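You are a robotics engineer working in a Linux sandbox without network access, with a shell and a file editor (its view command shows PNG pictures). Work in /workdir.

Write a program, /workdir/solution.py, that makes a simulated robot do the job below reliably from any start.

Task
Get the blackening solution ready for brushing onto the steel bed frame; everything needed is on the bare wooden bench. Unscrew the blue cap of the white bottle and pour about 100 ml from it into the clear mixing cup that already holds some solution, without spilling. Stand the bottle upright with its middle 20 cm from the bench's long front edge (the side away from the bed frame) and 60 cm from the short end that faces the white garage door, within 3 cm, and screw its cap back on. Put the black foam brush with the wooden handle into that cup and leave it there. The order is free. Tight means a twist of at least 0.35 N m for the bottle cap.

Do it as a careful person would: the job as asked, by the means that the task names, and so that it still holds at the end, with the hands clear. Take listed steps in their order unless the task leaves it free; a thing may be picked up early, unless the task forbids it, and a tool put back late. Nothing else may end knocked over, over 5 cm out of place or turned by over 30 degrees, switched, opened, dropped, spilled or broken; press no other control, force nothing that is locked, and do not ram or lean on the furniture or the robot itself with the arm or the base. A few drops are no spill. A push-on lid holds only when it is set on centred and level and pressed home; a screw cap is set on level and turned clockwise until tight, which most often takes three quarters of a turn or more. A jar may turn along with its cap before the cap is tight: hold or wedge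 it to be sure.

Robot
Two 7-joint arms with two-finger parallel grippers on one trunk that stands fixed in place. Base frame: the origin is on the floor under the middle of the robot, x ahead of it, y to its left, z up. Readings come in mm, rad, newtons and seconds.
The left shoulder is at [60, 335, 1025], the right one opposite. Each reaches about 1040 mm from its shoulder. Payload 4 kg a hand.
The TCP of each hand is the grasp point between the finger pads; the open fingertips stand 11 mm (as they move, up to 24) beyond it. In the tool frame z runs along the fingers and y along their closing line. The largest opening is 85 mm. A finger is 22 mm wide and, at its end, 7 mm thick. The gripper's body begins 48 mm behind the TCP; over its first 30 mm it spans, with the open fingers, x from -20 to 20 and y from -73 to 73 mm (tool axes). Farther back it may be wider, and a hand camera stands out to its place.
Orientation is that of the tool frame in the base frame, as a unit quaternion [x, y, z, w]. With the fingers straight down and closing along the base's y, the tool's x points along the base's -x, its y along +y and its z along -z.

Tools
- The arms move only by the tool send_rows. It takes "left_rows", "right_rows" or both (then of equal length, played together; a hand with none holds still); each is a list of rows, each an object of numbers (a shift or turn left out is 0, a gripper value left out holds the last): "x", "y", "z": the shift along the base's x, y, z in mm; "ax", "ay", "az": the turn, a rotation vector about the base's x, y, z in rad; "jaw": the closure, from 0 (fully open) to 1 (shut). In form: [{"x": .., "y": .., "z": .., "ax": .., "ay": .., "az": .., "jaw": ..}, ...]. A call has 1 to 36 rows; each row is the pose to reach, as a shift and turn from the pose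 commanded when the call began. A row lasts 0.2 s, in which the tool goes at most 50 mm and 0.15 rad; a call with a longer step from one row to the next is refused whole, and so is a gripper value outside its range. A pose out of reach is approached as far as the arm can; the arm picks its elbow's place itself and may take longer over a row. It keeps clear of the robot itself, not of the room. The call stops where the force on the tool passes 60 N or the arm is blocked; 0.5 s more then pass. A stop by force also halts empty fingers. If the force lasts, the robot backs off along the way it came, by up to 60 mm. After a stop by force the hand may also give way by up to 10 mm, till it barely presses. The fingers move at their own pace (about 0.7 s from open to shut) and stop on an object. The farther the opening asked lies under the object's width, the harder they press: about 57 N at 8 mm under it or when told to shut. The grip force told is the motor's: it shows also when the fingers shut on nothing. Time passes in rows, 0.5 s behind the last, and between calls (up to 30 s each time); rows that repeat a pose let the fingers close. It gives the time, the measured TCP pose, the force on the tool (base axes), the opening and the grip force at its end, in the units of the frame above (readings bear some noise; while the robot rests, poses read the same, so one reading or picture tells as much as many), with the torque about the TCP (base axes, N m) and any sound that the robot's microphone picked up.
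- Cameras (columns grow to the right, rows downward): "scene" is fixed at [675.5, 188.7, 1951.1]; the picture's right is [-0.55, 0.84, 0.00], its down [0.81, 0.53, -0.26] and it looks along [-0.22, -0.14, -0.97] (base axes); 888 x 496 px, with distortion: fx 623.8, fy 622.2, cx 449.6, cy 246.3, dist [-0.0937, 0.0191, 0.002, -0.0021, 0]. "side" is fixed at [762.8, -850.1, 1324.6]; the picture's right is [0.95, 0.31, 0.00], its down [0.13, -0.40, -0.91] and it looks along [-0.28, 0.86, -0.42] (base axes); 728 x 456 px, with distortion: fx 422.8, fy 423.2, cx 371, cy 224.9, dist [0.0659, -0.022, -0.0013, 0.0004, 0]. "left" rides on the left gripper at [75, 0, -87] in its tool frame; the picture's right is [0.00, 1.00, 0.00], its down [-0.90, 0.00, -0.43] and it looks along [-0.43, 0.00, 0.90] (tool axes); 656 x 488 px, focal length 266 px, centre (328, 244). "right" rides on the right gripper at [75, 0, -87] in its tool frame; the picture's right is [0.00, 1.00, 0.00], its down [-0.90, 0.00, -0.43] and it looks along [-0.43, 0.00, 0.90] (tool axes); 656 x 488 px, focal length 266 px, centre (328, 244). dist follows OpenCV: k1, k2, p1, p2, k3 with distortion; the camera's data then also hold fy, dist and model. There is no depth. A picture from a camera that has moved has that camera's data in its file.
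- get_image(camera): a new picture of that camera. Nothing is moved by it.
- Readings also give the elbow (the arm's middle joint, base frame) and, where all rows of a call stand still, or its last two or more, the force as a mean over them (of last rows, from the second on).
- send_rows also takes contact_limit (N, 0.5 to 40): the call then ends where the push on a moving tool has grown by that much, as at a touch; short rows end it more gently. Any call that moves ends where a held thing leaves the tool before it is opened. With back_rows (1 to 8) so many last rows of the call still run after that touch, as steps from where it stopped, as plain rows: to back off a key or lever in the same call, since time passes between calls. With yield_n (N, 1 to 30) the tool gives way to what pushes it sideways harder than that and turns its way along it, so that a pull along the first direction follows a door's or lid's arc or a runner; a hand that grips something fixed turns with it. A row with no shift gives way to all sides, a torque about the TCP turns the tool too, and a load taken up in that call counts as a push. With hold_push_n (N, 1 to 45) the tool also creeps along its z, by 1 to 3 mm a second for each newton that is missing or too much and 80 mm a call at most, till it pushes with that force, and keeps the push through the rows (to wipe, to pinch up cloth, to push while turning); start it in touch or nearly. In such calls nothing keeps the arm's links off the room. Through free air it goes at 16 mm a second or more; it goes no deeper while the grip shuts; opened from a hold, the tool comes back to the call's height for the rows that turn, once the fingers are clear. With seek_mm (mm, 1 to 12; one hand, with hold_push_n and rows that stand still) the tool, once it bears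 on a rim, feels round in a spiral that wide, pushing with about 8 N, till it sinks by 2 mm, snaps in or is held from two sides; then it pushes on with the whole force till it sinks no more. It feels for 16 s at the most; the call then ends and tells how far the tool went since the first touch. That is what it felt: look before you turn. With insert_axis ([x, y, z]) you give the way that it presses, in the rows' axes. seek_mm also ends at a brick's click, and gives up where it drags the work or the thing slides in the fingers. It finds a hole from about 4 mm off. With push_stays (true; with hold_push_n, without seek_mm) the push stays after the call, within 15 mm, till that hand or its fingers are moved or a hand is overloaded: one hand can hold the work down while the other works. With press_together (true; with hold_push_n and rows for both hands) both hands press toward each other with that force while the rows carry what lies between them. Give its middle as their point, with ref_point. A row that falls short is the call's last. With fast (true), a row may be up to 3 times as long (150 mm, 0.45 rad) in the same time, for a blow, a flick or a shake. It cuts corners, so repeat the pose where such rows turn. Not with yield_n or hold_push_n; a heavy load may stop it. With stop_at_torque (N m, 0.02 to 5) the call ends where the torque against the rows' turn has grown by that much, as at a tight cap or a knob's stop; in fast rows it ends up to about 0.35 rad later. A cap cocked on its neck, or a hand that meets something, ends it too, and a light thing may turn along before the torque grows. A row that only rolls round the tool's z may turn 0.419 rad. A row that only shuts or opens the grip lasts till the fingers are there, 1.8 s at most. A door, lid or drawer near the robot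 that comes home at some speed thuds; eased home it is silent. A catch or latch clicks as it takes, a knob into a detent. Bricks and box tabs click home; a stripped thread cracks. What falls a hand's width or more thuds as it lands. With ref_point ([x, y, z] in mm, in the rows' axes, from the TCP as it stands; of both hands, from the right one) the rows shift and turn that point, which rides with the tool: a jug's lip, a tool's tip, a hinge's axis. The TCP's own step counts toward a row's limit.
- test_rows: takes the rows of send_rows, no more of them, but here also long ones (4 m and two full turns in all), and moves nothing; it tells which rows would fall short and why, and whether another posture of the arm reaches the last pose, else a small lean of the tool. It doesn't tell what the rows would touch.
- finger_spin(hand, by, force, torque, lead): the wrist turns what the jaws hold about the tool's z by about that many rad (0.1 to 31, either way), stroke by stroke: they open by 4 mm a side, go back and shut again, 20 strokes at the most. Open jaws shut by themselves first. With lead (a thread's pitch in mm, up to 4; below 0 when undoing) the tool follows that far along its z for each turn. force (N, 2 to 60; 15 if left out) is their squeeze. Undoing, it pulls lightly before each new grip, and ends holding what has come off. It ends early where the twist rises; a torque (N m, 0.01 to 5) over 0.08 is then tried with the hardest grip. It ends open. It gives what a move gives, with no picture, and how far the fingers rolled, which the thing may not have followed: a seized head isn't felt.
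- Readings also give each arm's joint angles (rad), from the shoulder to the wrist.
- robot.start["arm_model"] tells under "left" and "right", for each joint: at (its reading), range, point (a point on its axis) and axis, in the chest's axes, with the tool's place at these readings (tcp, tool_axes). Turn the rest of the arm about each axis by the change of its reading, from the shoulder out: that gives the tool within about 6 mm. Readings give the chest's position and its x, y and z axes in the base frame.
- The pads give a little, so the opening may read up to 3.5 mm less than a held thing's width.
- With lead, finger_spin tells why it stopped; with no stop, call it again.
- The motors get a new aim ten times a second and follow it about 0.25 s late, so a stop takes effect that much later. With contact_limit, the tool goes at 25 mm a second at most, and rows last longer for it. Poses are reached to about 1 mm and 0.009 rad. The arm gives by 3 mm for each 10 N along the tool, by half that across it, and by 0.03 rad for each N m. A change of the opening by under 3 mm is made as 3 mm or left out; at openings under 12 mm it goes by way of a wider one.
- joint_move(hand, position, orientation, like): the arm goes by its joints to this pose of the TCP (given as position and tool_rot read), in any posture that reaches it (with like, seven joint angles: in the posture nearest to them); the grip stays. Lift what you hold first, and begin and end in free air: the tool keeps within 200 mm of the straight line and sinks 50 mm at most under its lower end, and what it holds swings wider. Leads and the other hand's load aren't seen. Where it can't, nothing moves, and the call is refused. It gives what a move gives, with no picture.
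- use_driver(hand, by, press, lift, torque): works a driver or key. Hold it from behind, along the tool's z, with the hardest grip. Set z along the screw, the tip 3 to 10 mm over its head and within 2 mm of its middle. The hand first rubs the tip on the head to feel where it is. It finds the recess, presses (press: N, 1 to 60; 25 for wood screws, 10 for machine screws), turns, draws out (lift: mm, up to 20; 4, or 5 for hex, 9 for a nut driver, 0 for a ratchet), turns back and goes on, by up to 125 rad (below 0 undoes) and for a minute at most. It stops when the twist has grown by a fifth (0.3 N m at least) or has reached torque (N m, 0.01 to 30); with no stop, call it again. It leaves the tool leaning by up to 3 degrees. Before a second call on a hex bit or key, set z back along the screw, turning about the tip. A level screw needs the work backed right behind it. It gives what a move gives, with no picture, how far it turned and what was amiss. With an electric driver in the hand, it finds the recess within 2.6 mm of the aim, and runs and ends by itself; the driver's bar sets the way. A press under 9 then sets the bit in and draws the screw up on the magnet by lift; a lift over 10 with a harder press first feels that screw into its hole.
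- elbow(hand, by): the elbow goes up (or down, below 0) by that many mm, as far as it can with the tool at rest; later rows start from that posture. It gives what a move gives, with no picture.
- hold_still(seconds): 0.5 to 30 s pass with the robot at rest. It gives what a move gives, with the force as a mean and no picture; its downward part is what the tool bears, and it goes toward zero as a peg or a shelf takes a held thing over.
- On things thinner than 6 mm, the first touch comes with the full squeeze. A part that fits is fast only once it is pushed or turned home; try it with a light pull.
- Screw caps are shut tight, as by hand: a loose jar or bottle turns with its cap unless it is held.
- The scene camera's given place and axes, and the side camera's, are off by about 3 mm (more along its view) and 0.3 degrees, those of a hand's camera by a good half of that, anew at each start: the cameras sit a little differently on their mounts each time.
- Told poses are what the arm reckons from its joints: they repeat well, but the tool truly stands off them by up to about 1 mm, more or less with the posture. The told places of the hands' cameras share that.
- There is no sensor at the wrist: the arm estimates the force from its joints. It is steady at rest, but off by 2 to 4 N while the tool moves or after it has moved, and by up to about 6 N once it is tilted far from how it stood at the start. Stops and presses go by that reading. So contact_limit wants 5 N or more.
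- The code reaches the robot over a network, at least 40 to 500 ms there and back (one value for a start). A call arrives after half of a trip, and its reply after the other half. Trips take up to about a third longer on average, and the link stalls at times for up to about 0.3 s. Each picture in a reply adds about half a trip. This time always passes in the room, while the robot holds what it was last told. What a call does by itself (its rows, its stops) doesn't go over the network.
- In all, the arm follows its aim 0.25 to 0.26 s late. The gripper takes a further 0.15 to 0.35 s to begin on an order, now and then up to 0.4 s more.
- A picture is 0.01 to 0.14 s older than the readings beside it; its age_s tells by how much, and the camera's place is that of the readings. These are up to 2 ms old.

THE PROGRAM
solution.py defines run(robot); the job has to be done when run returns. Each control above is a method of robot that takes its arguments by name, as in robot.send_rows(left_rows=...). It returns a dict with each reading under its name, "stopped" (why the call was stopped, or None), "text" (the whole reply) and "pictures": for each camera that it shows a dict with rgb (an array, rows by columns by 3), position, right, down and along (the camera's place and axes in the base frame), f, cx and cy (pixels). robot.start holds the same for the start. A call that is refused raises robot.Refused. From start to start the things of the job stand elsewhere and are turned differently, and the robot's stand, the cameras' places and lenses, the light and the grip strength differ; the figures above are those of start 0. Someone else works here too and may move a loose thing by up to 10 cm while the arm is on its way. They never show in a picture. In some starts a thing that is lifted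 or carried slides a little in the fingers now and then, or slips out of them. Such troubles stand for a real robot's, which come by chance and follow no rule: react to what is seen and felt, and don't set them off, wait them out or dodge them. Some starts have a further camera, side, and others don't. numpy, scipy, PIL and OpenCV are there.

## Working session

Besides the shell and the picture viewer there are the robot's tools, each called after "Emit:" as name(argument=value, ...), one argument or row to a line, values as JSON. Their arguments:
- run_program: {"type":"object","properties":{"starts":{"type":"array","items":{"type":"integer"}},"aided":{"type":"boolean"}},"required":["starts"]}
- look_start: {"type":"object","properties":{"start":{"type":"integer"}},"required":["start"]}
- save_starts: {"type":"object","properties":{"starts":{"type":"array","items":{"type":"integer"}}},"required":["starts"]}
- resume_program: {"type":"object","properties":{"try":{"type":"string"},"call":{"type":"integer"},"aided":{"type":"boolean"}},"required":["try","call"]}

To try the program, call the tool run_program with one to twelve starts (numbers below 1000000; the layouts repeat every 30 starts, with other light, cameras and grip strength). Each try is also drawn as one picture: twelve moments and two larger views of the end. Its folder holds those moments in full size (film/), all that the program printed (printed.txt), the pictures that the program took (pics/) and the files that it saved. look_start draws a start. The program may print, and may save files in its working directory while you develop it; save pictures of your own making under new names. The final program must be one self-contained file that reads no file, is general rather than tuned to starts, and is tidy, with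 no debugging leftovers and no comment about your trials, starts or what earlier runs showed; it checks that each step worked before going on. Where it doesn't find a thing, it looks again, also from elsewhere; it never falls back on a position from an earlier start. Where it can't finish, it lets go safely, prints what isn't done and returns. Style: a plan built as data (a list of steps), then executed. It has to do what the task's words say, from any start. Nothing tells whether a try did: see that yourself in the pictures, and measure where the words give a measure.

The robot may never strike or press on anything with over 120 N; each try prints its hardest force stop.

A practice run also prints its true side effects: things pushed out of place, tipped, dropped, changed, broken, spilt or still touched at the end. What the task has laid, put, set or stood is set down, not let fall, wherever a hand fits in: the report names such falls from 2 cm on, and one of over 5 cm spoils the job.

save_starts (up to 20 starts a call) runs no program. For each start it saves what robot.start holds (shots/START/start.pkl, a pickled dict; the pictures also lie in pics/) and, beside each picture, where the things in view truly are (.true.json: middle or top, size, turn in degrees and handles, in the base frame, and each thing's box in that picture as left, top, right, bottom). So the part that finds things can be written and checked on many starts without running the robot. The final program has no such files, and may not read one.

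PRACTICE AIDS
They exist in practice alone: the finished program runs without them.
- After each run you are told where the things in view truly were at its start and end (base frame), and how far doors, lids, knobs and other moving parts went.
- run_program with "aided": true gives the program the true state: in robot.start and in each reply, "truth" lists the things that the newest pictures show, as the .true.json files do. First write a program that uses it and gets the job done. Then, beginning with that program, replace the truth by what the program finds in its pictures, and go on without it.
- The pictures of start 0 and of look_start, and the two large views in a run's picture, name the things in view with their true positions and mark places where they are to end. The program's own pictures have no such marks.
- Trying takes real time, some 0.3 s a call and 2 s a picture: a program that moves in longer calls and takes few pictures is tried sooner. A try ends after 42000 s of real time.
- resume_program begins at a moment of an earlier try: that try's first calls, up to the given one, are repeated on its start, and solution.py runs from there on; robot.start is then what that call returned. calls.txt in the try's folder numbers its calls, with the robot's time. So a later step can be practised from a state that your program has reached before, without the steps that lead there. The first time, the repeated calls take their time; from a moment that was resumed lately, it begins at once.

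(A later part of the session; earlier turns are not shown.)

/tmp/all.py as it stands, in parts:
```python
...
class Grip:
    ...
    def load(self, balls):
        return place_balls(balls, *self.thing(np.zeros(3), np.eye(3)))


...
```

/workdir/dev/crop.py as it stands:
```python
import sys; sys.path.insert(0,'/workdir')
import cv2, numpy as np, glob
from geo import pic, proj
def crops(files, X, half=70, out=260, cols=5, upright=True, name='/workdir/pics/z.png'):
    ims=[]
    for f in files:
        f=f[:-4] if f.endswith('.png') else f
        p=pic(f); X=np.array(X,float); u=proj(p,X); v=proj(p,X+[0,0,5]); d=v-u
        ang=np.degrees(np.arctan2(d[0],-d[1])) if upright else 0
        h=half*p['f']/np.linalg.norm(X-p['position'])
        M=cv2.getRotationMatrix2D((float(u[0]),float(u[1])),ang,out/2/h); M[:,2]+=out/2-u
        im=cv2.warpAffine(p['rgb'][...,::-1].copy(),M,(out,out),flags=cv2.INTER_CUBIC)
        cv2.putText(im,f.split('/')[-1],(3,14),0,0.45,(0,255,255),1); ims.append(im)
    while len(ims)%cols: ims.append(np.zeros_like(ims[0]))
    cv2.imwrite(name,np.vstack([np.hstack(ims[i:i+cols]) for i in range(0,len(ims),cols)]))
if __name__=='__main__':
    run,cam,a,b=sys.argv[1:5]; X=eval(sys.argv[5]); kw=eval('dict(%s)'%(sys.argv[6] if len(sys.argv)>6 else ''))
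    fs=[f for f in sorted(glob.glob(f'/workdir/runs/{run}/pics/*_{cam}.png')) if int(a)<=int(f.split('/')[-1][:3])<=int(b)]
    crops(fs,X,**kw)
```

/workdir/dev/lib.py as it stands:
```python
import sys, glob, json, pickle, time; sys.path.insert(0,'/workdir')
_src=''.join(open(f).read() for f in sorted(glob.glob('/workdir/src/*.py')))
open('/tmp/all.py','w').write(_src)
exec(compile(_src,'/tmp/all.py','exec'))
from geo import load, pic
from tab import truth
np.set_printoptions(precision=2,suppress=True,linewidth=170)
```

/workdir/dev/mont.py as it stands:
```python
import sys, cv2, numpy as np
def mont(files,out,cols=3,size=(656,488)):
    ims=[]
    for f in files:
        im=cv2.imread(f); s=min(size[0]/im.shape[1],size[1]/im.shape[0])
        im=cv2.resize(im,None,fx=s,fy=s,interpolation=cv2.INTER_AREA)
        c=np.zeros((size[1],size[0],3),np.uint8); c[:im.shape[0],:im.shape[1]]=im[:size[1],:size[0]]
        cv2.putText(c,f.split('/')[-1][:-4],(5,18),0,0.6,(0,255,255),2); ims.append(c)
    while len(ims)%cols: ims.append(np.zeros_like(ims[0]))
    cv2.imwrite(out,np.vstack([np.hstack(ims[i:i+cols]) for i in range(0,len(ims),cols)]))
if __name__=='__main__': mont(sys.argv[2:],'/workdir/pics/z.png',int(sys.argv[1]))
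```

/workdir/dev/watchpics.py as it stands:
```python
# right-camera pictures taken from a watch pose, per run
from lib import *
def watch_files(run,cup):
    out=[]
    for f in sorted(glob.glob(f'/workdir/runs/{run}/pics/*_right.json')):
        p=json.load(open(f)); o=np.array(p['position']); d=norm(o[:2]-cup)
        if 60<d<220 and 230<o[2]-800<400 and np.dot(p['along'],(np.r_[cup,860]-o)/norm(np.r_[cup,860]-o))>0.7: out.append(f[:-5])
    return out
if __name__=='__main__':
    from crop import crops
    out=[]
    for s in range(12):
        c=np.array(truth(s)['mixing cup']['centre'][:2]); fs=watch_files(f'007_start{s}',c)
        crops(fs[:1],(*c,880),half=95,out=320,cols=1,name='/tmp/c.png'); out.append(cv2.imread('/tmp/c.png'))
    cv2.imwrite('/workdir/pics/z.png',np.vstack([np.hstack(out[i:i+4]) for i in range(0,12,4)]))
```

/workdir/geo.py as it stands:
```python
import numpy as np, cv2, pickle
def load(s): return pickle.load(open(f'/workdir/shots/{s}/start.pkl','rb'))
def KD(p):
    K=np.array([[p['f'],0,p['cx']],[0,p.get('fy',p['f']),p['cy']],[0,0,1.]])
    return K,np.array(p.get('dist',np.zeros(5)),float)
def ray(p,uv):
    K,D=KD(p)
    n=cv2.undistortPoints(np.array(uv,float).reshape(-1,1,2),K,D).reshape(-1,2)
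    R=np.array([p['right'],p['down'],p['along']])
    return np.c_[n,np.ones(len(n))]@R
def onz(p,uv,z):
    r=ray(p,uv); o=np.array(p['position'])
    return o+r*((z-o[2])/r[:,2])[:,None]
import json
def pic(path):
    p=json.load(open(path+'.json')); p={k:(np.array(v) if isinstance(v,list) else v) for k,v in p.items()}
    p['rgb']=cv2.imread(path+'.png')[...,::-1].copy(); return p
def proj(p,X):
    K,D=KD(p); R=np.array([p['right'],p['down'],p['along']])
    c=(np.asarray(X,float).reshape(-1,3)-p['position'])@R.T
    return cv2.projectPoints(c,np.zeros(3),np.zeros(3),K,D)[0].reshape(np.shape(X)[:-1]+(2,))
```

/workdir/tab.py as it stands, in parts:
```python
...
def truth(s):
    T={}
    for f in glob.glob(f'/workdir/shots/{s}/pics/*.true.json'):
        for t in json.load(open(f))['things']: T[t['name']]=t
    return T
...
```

View /workdir/pics/z.png

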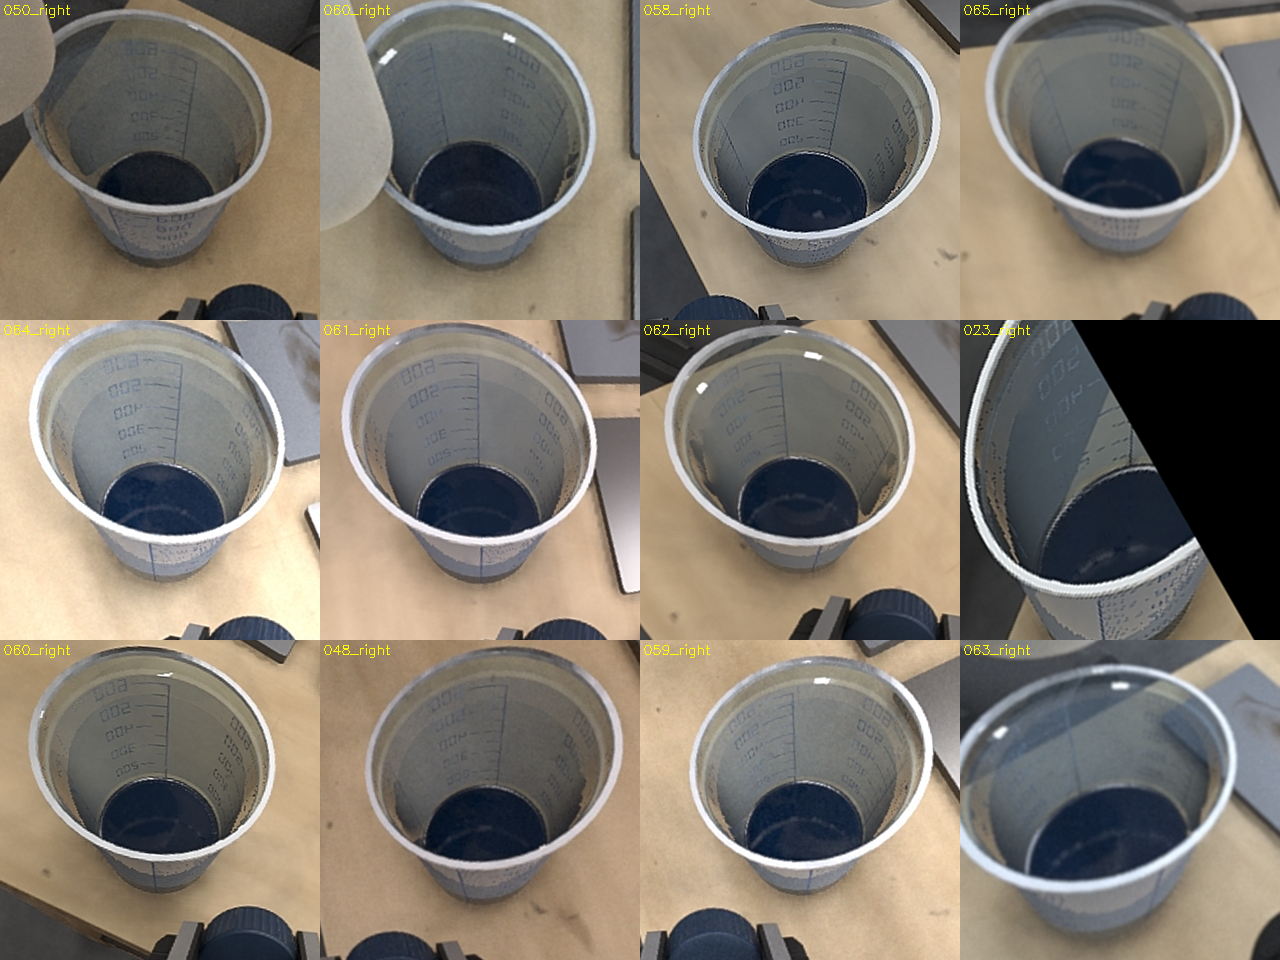

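```bash
cd /workdir/dev && python3 - <<'E'
from watchpics import *
from crop import crops
out=[]
for s in (7,2,10,0):
    c=np.array(truth(s)['mixing cup']['centre'][:2]); fs=watch_files(f'007_start{s}',c)
    crops(fs[-6:],(*c,860),half=70,out=250,cols=6,name='/tmp/c.png'); out.append(cv2.imread('/tmp/c.png'))
cv2.imwrite('/workdir/pics/z.png',np.vstack(out))
E
```

```text
(no output)
```

View /workdir/pics/z.png

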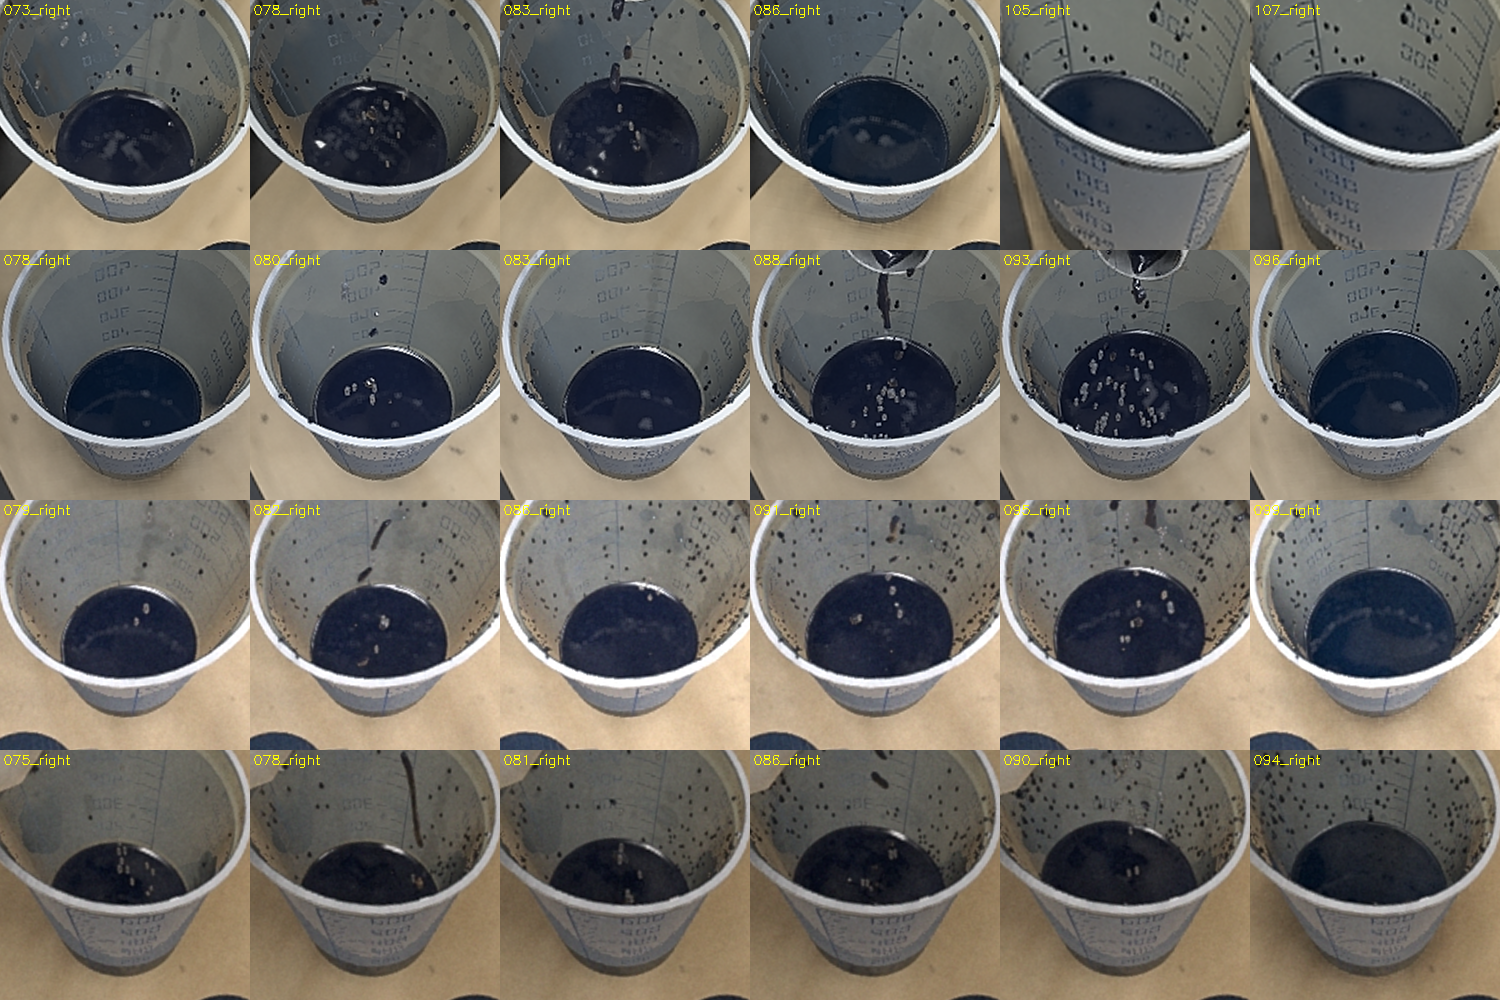

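```bash
cd /workdir && python3 - <<'E'
import json
for c in ('scene','left','right','side'):
    print(c,[t['name'] for t in json.load(open(f'shots/0/pics/000_{c}.true.json'))['things']])
E
ls runs/007_start8/pics/*.png | xargs -n1 basename | sed 's/.png//' | head -62 | tr '\n' ' '; grep -n "hold_push\|finger_spin" runs/007_start8/calls.txt; sed -n 14,24p runs/007_start8/printed.txt | cut -c1-200; grep "seek" runs/007_start*/printed.txt | sed 's/runs.007_start//; s/:  *seek//' | sed -E 's/stopped in row 3 \(right hand\)://; s/; the commanded.*first touch//; s/\| chest.*//' | cut -c1-190; grep -h "spin {'by': 14" runs/007_start*/printed.txt | sed -E 's/.*3.0\}//; s/\[[^]]*\] fingers/fingers/' | cut -c1-130
```

```text
scene ['blackener bottle', 'mixing cup', 'bare bench top', 'foam brush', 'bottle cap']
left ['blackener bottle', 'mixing cup', 'bare bench top', 'foam brush', 'bottle cap']
right ['blackener bottle', 'mixing cup', 'bare bench top', 'foam brush', 'bottle cap']
side ['blackener bottle', 'mixing cup', 'bare bench top', 'foam brush', 'bottle cap']
000_left 000_right 000_scene 000_side 001_scene 002_left 003_right 010_scene 011_left 013_left 017_left 018_scene 022_left 029_left 030_left 035_right 037_right 044_right 048_right 049_scene 054_left 060_right 065_scene 066_left 067_right 068_scene 069_scene 072_left 078_right 083_scene 084_left 085_right 086_scene 087_scene 090_left 096_right 100_scene 101_left 102_right 103_scene 104_scene 107_left 113_right 117_scene 118_left 119_right 120_scene 121_scene 125_left 132_left 136_right 138_right 141_left 144_left 149_left 150_left 151_right 152_scene 157_right 158_left 159_right 160_scene 33:33 106.4 s finger_spin
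125:125 294.6 s finger_spin
    t 26 brush far [ 793.04 -259.23    4.24] 0.88
    work spot [ 627.7  -220.22   -0.     -0.09]
    cap seen at [  1.64   1.16 155.41] 0.75
    right travel [ 627.74 -221.18 1062.  ] cost 0.35 0.0 0.0 1 [ 0.19  0.68 -0.    0.83 -0.    1.63  0.54]
    top [ 631.47 -219.61] 0.83 [ 627.74 -221.18]
    top [ 627.83 -221.81] 0.86 [ 627.74 -221.18]
    spin {'by': -14.0, 'torque': 1.5, 'lead': -3.0} [ 628.1 -220.5  989.7] 32.7 [-0.06  0.75 -0.56  1.03  0.37  1.44  2.59] fingers rolled: -11.694 | strokes: 4 | stopped: it has come off its thread a
    top [ 627.92 -220.28] 0.90 [ 629.65 -220.71]
    right travel [ 622.51 -585.22  950.  ] cost 0.26 50.0 0.0 1 [-0.43  0.82 -0.    0.92 -0.    1.4   2.42]
    t 113 ===== pour 100 ml into the cup
    t 113 cup far [628.69 345.49] 0.70
0/printed.txt [548.6 -43.7 974. ] [-0.2  2.6  8. ] None 0.1, -212.0, 1357.0] | right joints allow a turn about the tool's z of: [6.283, -0.873] | the right tool went since the first touch: [
1/printed.txt [549.7 -50.9 983.6] [3.1 2.3 7.4] None 88.1, -216.0, 1360.1] | right joints allow a turn about the tool's z of: [6.283, -0.873] | the right tool went since the first touch: [-0
10/printed.txt [ 608.  -131.3  981.2] [ 3.  -0.1  9.9] None w: [320.8, -254.1, 1346.1] | right joints allow a turn about the tool's z of: [6.283, -0.524] | the right tool went since the firs
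11/printed.txt [553.6 -52.  984.6] [0.2 3.  0.5]  it sank and bears again, or is held from two sides: [1.4, -0.8, -8.3] 
2/printed.txt [ 598.8 -133.4  982.6] [-0.5  1.3 -0.7]  it sank and bears again, or is held from two sides: [-3.1, -0.1, -8.3] 
3/printed.txt [ 632.6 -217.9  984.1] [1.1 0.9 5.5] None 96.0, 1346.2] | right joints allow a turn about the tool's z of: [6.283, -0.698] | the right tool went since the first touch: [-0.2, -
4/printed.txt [ 633.5 -229.3  983.4] [0.6 2.  9.7] None 31.2, -298.0, 1345.2] | right joints allow a turn about the tool's z of: [6.283, -0.524] | the right tool went since the first touch: 
5/printed.txt [ 630.3 -195.2  983. ] [-1.4  0.6  0.5]  it sank and bears again, or is held from two sides: [0.9, 0.0, -8.0] 
6/printed.txt [ 601.2 -135.1  984.1] [0.2 1.7 8. ] None w: [314.9, -255.0, 1351.1] | right joints allow a turn about the tool's z of: [6.283, -0.524] | the right tool went since the first to
7/printed.txt [581.2 -95.  982.3] [-1.5  0.4  8.4] None 06.0, -234.0, 1352.1] | right joints allow a turn about the tool's z of: [4.712, -0.524] | the right tool went since the first touch: 
8/printed.txt [ 628.8 -192.4  970.9] [ 3.2 -2.9  7.7] None w: [331.9, -283.0, 1342.0] | right joints allow a turn about the tool's z of: [6.109, -0.698] | the right tool went since the first
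9/printed.txt [ 601.3 -155.4  982.7] [-0.7  0.7  0. ]  it sank and bears again, or is held from two sides: [-0.7, -0.3, -8.5] 
 [549.5 -43.7 970.3] 48.5 fingers rolled: 8.779 | strokes: 6 | stopped: the twist at the wrist rose to the torque asked for
 [549.9 -49.9 980. ] 48.7 fingers rolled: 9.215 | strokes: 5 | stopped: the twist at the wrist rose to the torque asked for
 [ 607.3 -130.8  977.2] 49.0 fingers rolled: 9.215 | strokes: 5 | stopped: the twist at the wrist rose to the torque asked for
 [554.3 -52.3 980.3] 48.5 fingers rolled: 9.006 | strokes: 5 | stopped: the twist at the wrist rose to the torque asked for
 [ 599.1 -133.9  978.9] 48.3 fingers rolled: 9.215 | strokes: 5 | stopped: the twist at the wrist rose to the torque asked for
 [ 631.9 -218.2  979.9] 48.5 fingers rolled: 9.233 | strokes: 5 | stopped: the twist at the wrist rose to the torque asked for
 [ 633.5 -228.6  979.5] 48.8 fingers rolled: 9.233 | strokes: 5 | stopped: the twist at the wrist rose to the torque asked for
 [ 630.3 -196.2  979.6] 48.8 fingers rolled: 9.233 | strokes: 5 | stopped: the twist at the wrist rose to the torque asked for
 [ 603.2 -135.5  980.5] 48.5 fingers rolled: 9.233 | strokes: 5 | stopped: the twist at the wrist rose to the torque asked for
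 [581.  -95.9 978.6] 48.9 fingers rolled: 9.076 | strokes: 5 | stopped: the twist at the wrist rose to the torque asked for
 [ 661.9 -224.   966.6] 0.0 fingers rolled: 5.411 | strokes: 2 | stopped: the grip shut on nothing
 [ 600.3 -156.5  979.3] 49.3 fingers rolled: 9.233 | strokes: 5 | stopped: the twist at the wrist rose to the torque asked for
```

```bash
cd /workdir && P=runs/007_start8/pics; python3 dev/mont.py 3 $P/044_right.png $P/048_right.png $P/136_right.png $P/141_left.png $P/144_left.png $P/150_left.png $P/151_right.png $P/152_scene.png runs/007_start0/pics/$(ls runs/007_start0/pics | grep left.png | awk -F_ '$1>100' | sed -n 3p); python3 -c "
import cv2; im=cv2.imread('pics/z.png'); cv2.imwrite('pics/z.png',cv2.resize(im,None,fx=.8,fy=.8,interpolation=cv2.INTER_AREA))"
```

```text
(no output)
```

View /workdir/pics/z.png

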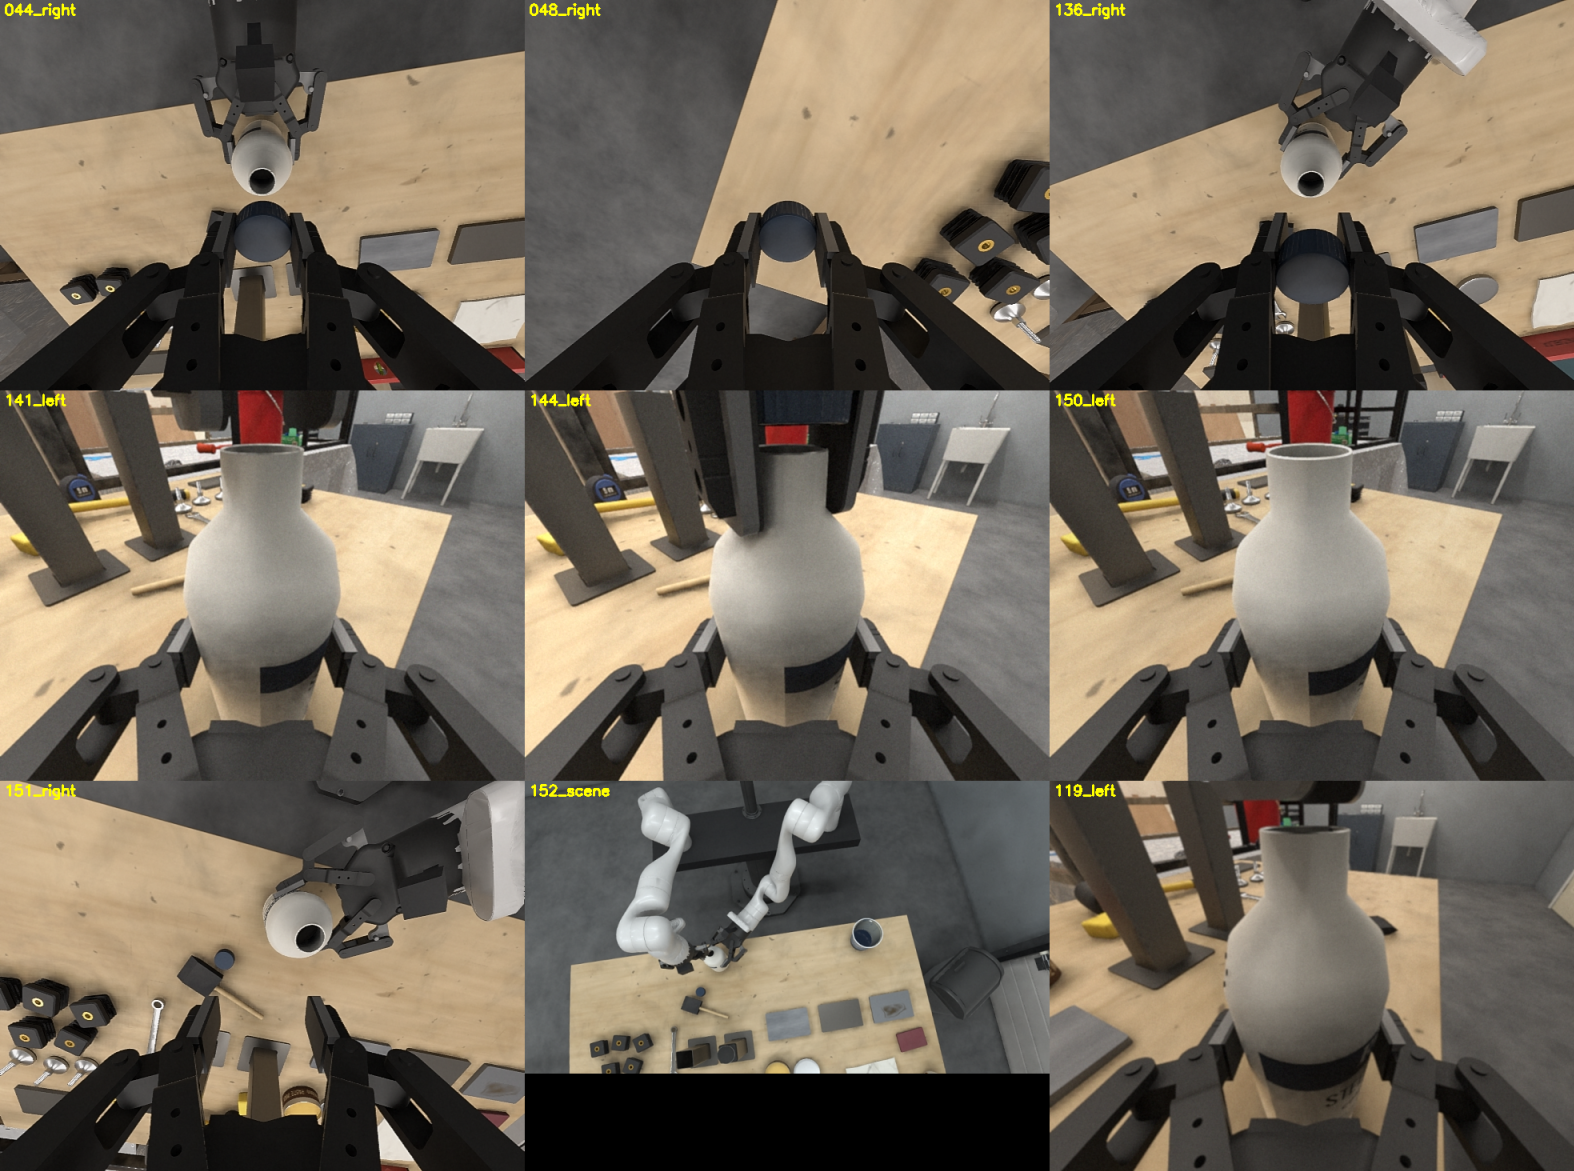

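```bash
cd /workdir && python3 - <<'E'
import cv2, glob, numpy as np
rows=[]
for s,lo,hi in ((8,40,140),(0,38,118),(3,40,150),(4,40,150)):
    fs=[f for f in sorted(glob.glob(f'runs/007_start{s}/pics/*_right.png')) if lo<=int(f.split('/')[-1][:3])<=hi]
    if len(fs)>11: fs=[fs[i] for i in np.linspace(0,len(fs)-1,11).round().astype(int)]
    ims=[]
    for f in fs:
        im=cv2.imread(f)[235:405,258:398].copy(); im=(255*(im/255.)**0.6).astype(np.uint8); cv2.putText(im,f'{s}:'+f.split('/')[-1][:3],(2,165),0,0.45,(0,255,255),1); ims.append(im)
    while len(ims)<11: ims.append(0*ims[0])
    rows.append(np.hstack(ims))
cv2.imwrite('pics/z.png',np.vstack(rows))
E
```

```text
(no output)
```

View /workdir/pics/z.png

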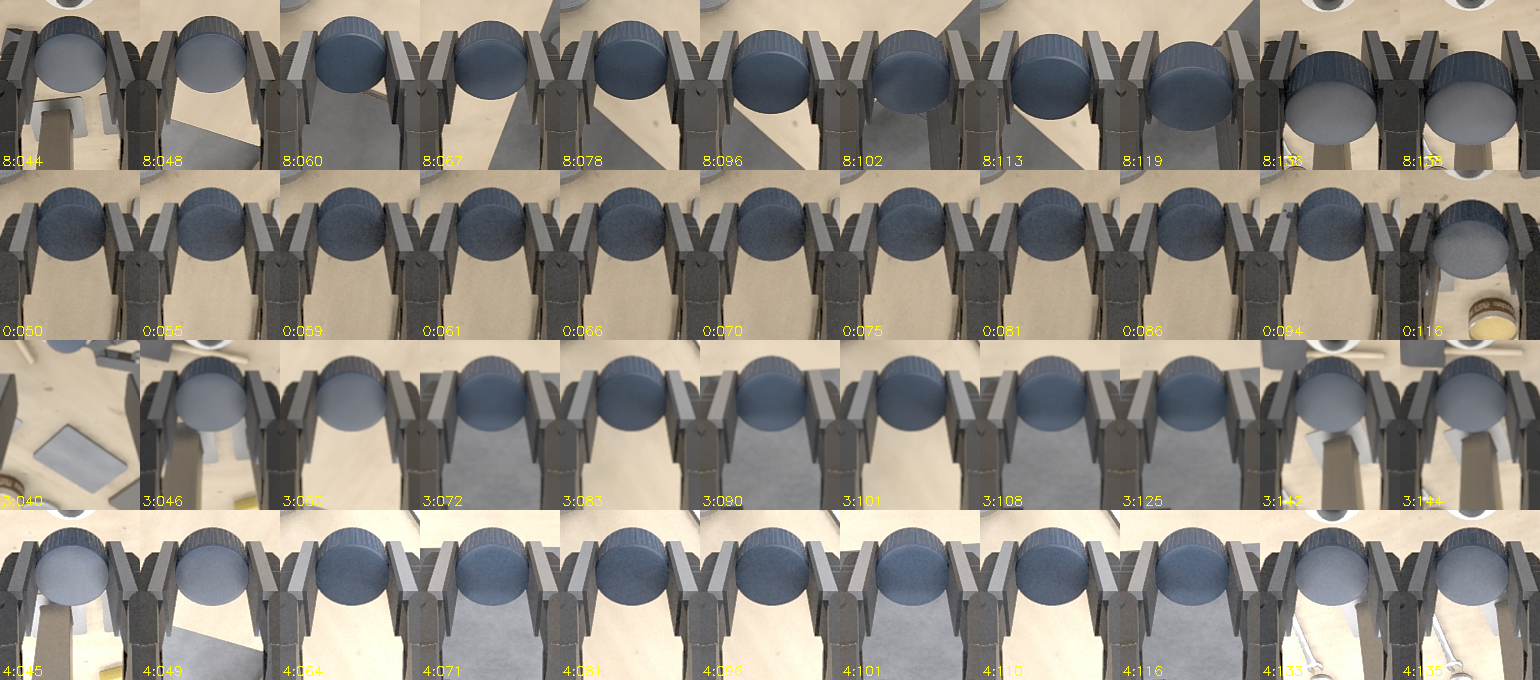

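```bash
cd /workdir && grep -h "left stopped" runs/007_start*/printed.txt | sed -E 's/.*tool got//'; python3 - <<'E'
import cv2, glob, numpy as np, json
rows=[]
for s,lo,hi in ((8,17,140),(0,16,125),(7,16,125)):
    fs=[f for f in sorted(glob.glob(f'runs/007_start{s}/pics/*_left.png')) if lo<=int(f.split('/')[-1][:3])<=hi]
    if len(fs)>10: fs=[fs[i] for i in np.linspace(0,len(fs)-1,10).round().astype(int)]
    ims=[]
    for f in fs:
        im=cv2.imread(f)[0:420,208:448].copy(); im=cv2.resize(im,None,fx=.65,fy=.65,interpolation=cv2.INTER_AREA); cv2.putText(im,f'{s}:'+f.split('/')[-1][:3],(2,265),0,0.45,(0,255,255),1); ims.append(im)
    while len(ims)<10: ims.append(0*ims[0])
    rows.append(np.hstack(ims))
cv2.imwrite('pics/z.png',np.vstack(rows))
E
```

```text
 [547.  -36.8 888. ] [ 0.6 -2.3  0.2]
 [576.8 -95.7 890.6] [-5.   1.1  1.3]
 [ 625.1 -186.5  893.2] [-2.2 -2.2 -3.6]
 [750.2 -47.3 892.8] [-1.8 -1.9 -2.7]
```

View /workdir/pics/z.png

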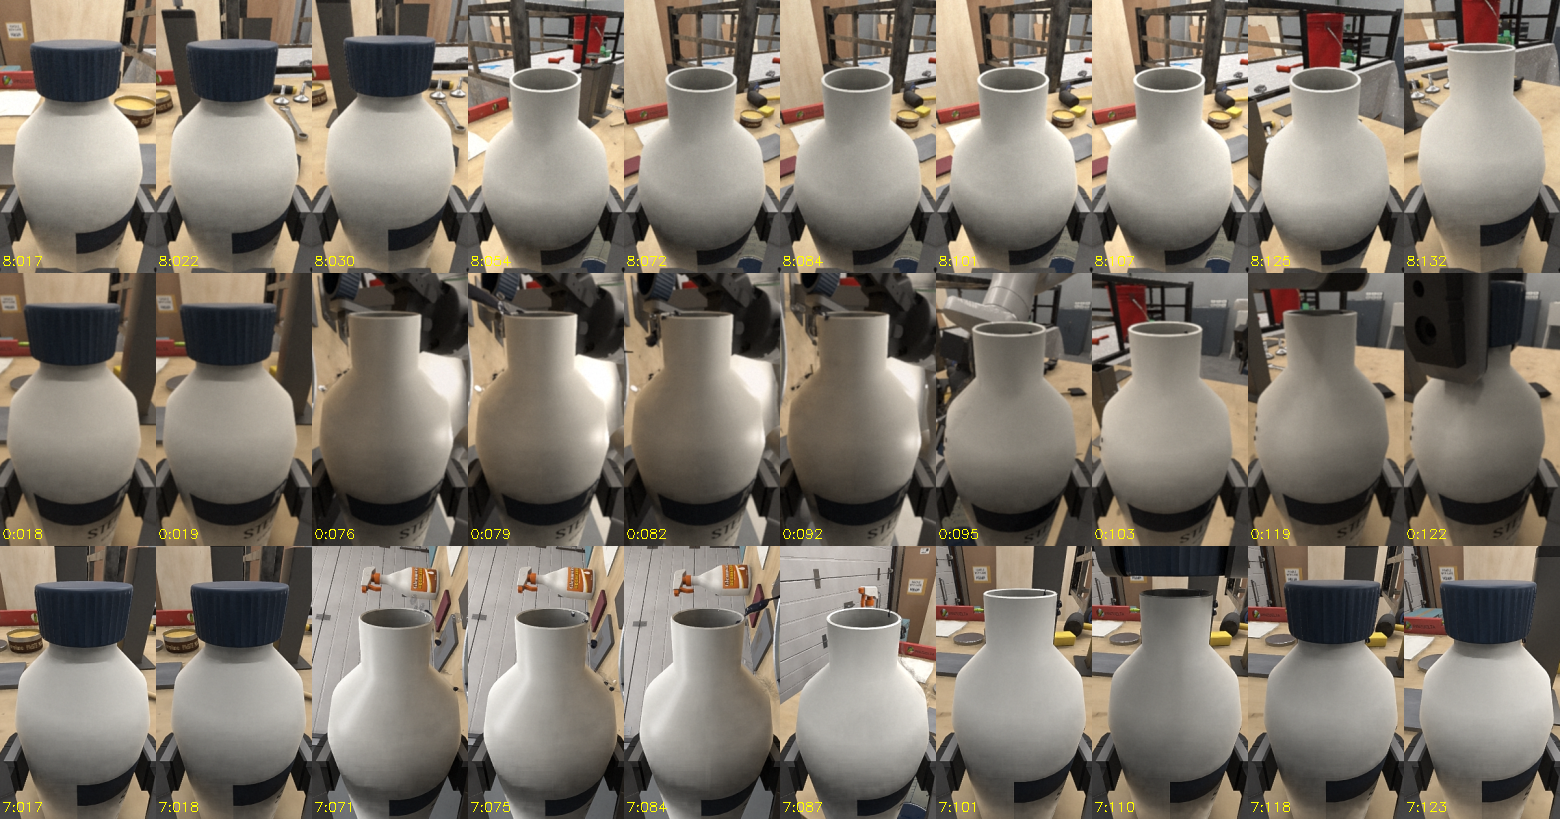

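```bash
cd /workdir && for s in 1 8; do grep -n "brush far\|brush close\|MOVED" runs/007_start$s/printed.txt | awk '{k=int(($6=="["?$7:substr($6,2))/12); if(k!=p||NR<2) print; p=k}' | head -5 | cut -c1-120; done; grep -n -B3 -A3 "brush close" runs/007_start1/printed.txt | head -9 | cut -c1-130; A=$(ls runs/007_start9/pics/*_right.png | tail -6); B=$(ls runs/007_start11/pics/*_right.png | tail -6); python3 dev/mont.py 4 $(echo $A | cut -d' ' -f2,4,5,6) $(echo $B | cut -d' ' -f2,4,5,6); python3 - <<'E'
import sys; sys.path.insert(0,'dev')
import cv2, glob, numpy as np
from crop import crops
im=cv2.resize(cv2.imread('pics/z.png'),None,fx=.6,fy=.6,interpolation=cv2.INTER_AREA)
fs=[sorted(glob.glob(f'runs/007_start{s}/pics/*_scene.png'))[-1] for s in (9,11)]
out=[]
for f,c in zip(fs,((641,52,900),(621,499,900))):
    crops([f],c,half=130,out=393,cols=1,upright=False,name='/tmp/c.png'); out.append(cv2.imread('/tmp/c.png'))
row=np.zeros((393,im.shape[1],3),np.uint8); row[:,:786]=np.hstack(out)
cv2.imwrite('pics/z.png',np.vstack([im,row]))
E
ls runs/007_start11/film
```

```text
5:    t 0 brush far [ 602.6  -278.58    6.13] 0.89
69:    t 308 brush close [ 598.87 -280.11    6.14] 0.51
70:    t 310 brush close [ 586.88 -226.51    6.13] 0.48
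72:    t 315 brush far [ 590.32 -225.72    6.12] 0.88
75:    t 320 brush close [ 587.55 -227.49    6.12] 0.52
5:    t 0 brush far [ 793.04 -259.23    4.24] 0.88
148:    t 507 brush close [ 680.76 -318.6     4.23] 0.41
153:    t 516 brush close [ 684.17 -312.31    4.22] 0.43
155:    t 520 brush far [ 675.33 -313.75    4.23] 0.92
159:    t 528 brush close [ 688.28 -305.29    4.24] 0.14
66-    t 302 bottle far [652.63   4.7 ] 0.78
67-    brush direct 0.00 right [-72.     0.    18.35] [ 0.  0. -1.] [1. 0. 0.]
68-    right travel [ 531.59 -267.79  926.35] cost 0.23 0.0 0.0 1 [ 0.13  0.5  -0.    1.59  0.    1.05 -0.28]
69:    t 308 brush close [ 598.87 -280.11    6.14] 0.51
70:    t 310 brush close [ 586.88 -226.51    6.13] 0.48
71-    right travel [ 365.1 -545.  1154.9] cost 0.29 50.0 0.0 1 [-0.61  0.14 -0.    1.36  0.    1.64 -0.29]
72-    t 315 brush far [ 590.32 -225.72    6.12] 0.88
73-    brush direct 0.00 right [-72.     0.    18.35] [ 0.  0. -1.] [1. 0. 0.]
74-    right travel [ 519.34 -213.67  926.35] cost 0.25 0.0 0.0 1 [ 0.25  0.5  -0.    1.6   0.    1.04 -0.42]
00_0s.png
01_12s.png
02_27s.png
03_43s.png
04_105s.png
05_128s.png
06_151s.png
07_191s.png
08_227s.png
09_312s.png
10_354s.png
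11_375s.png
```

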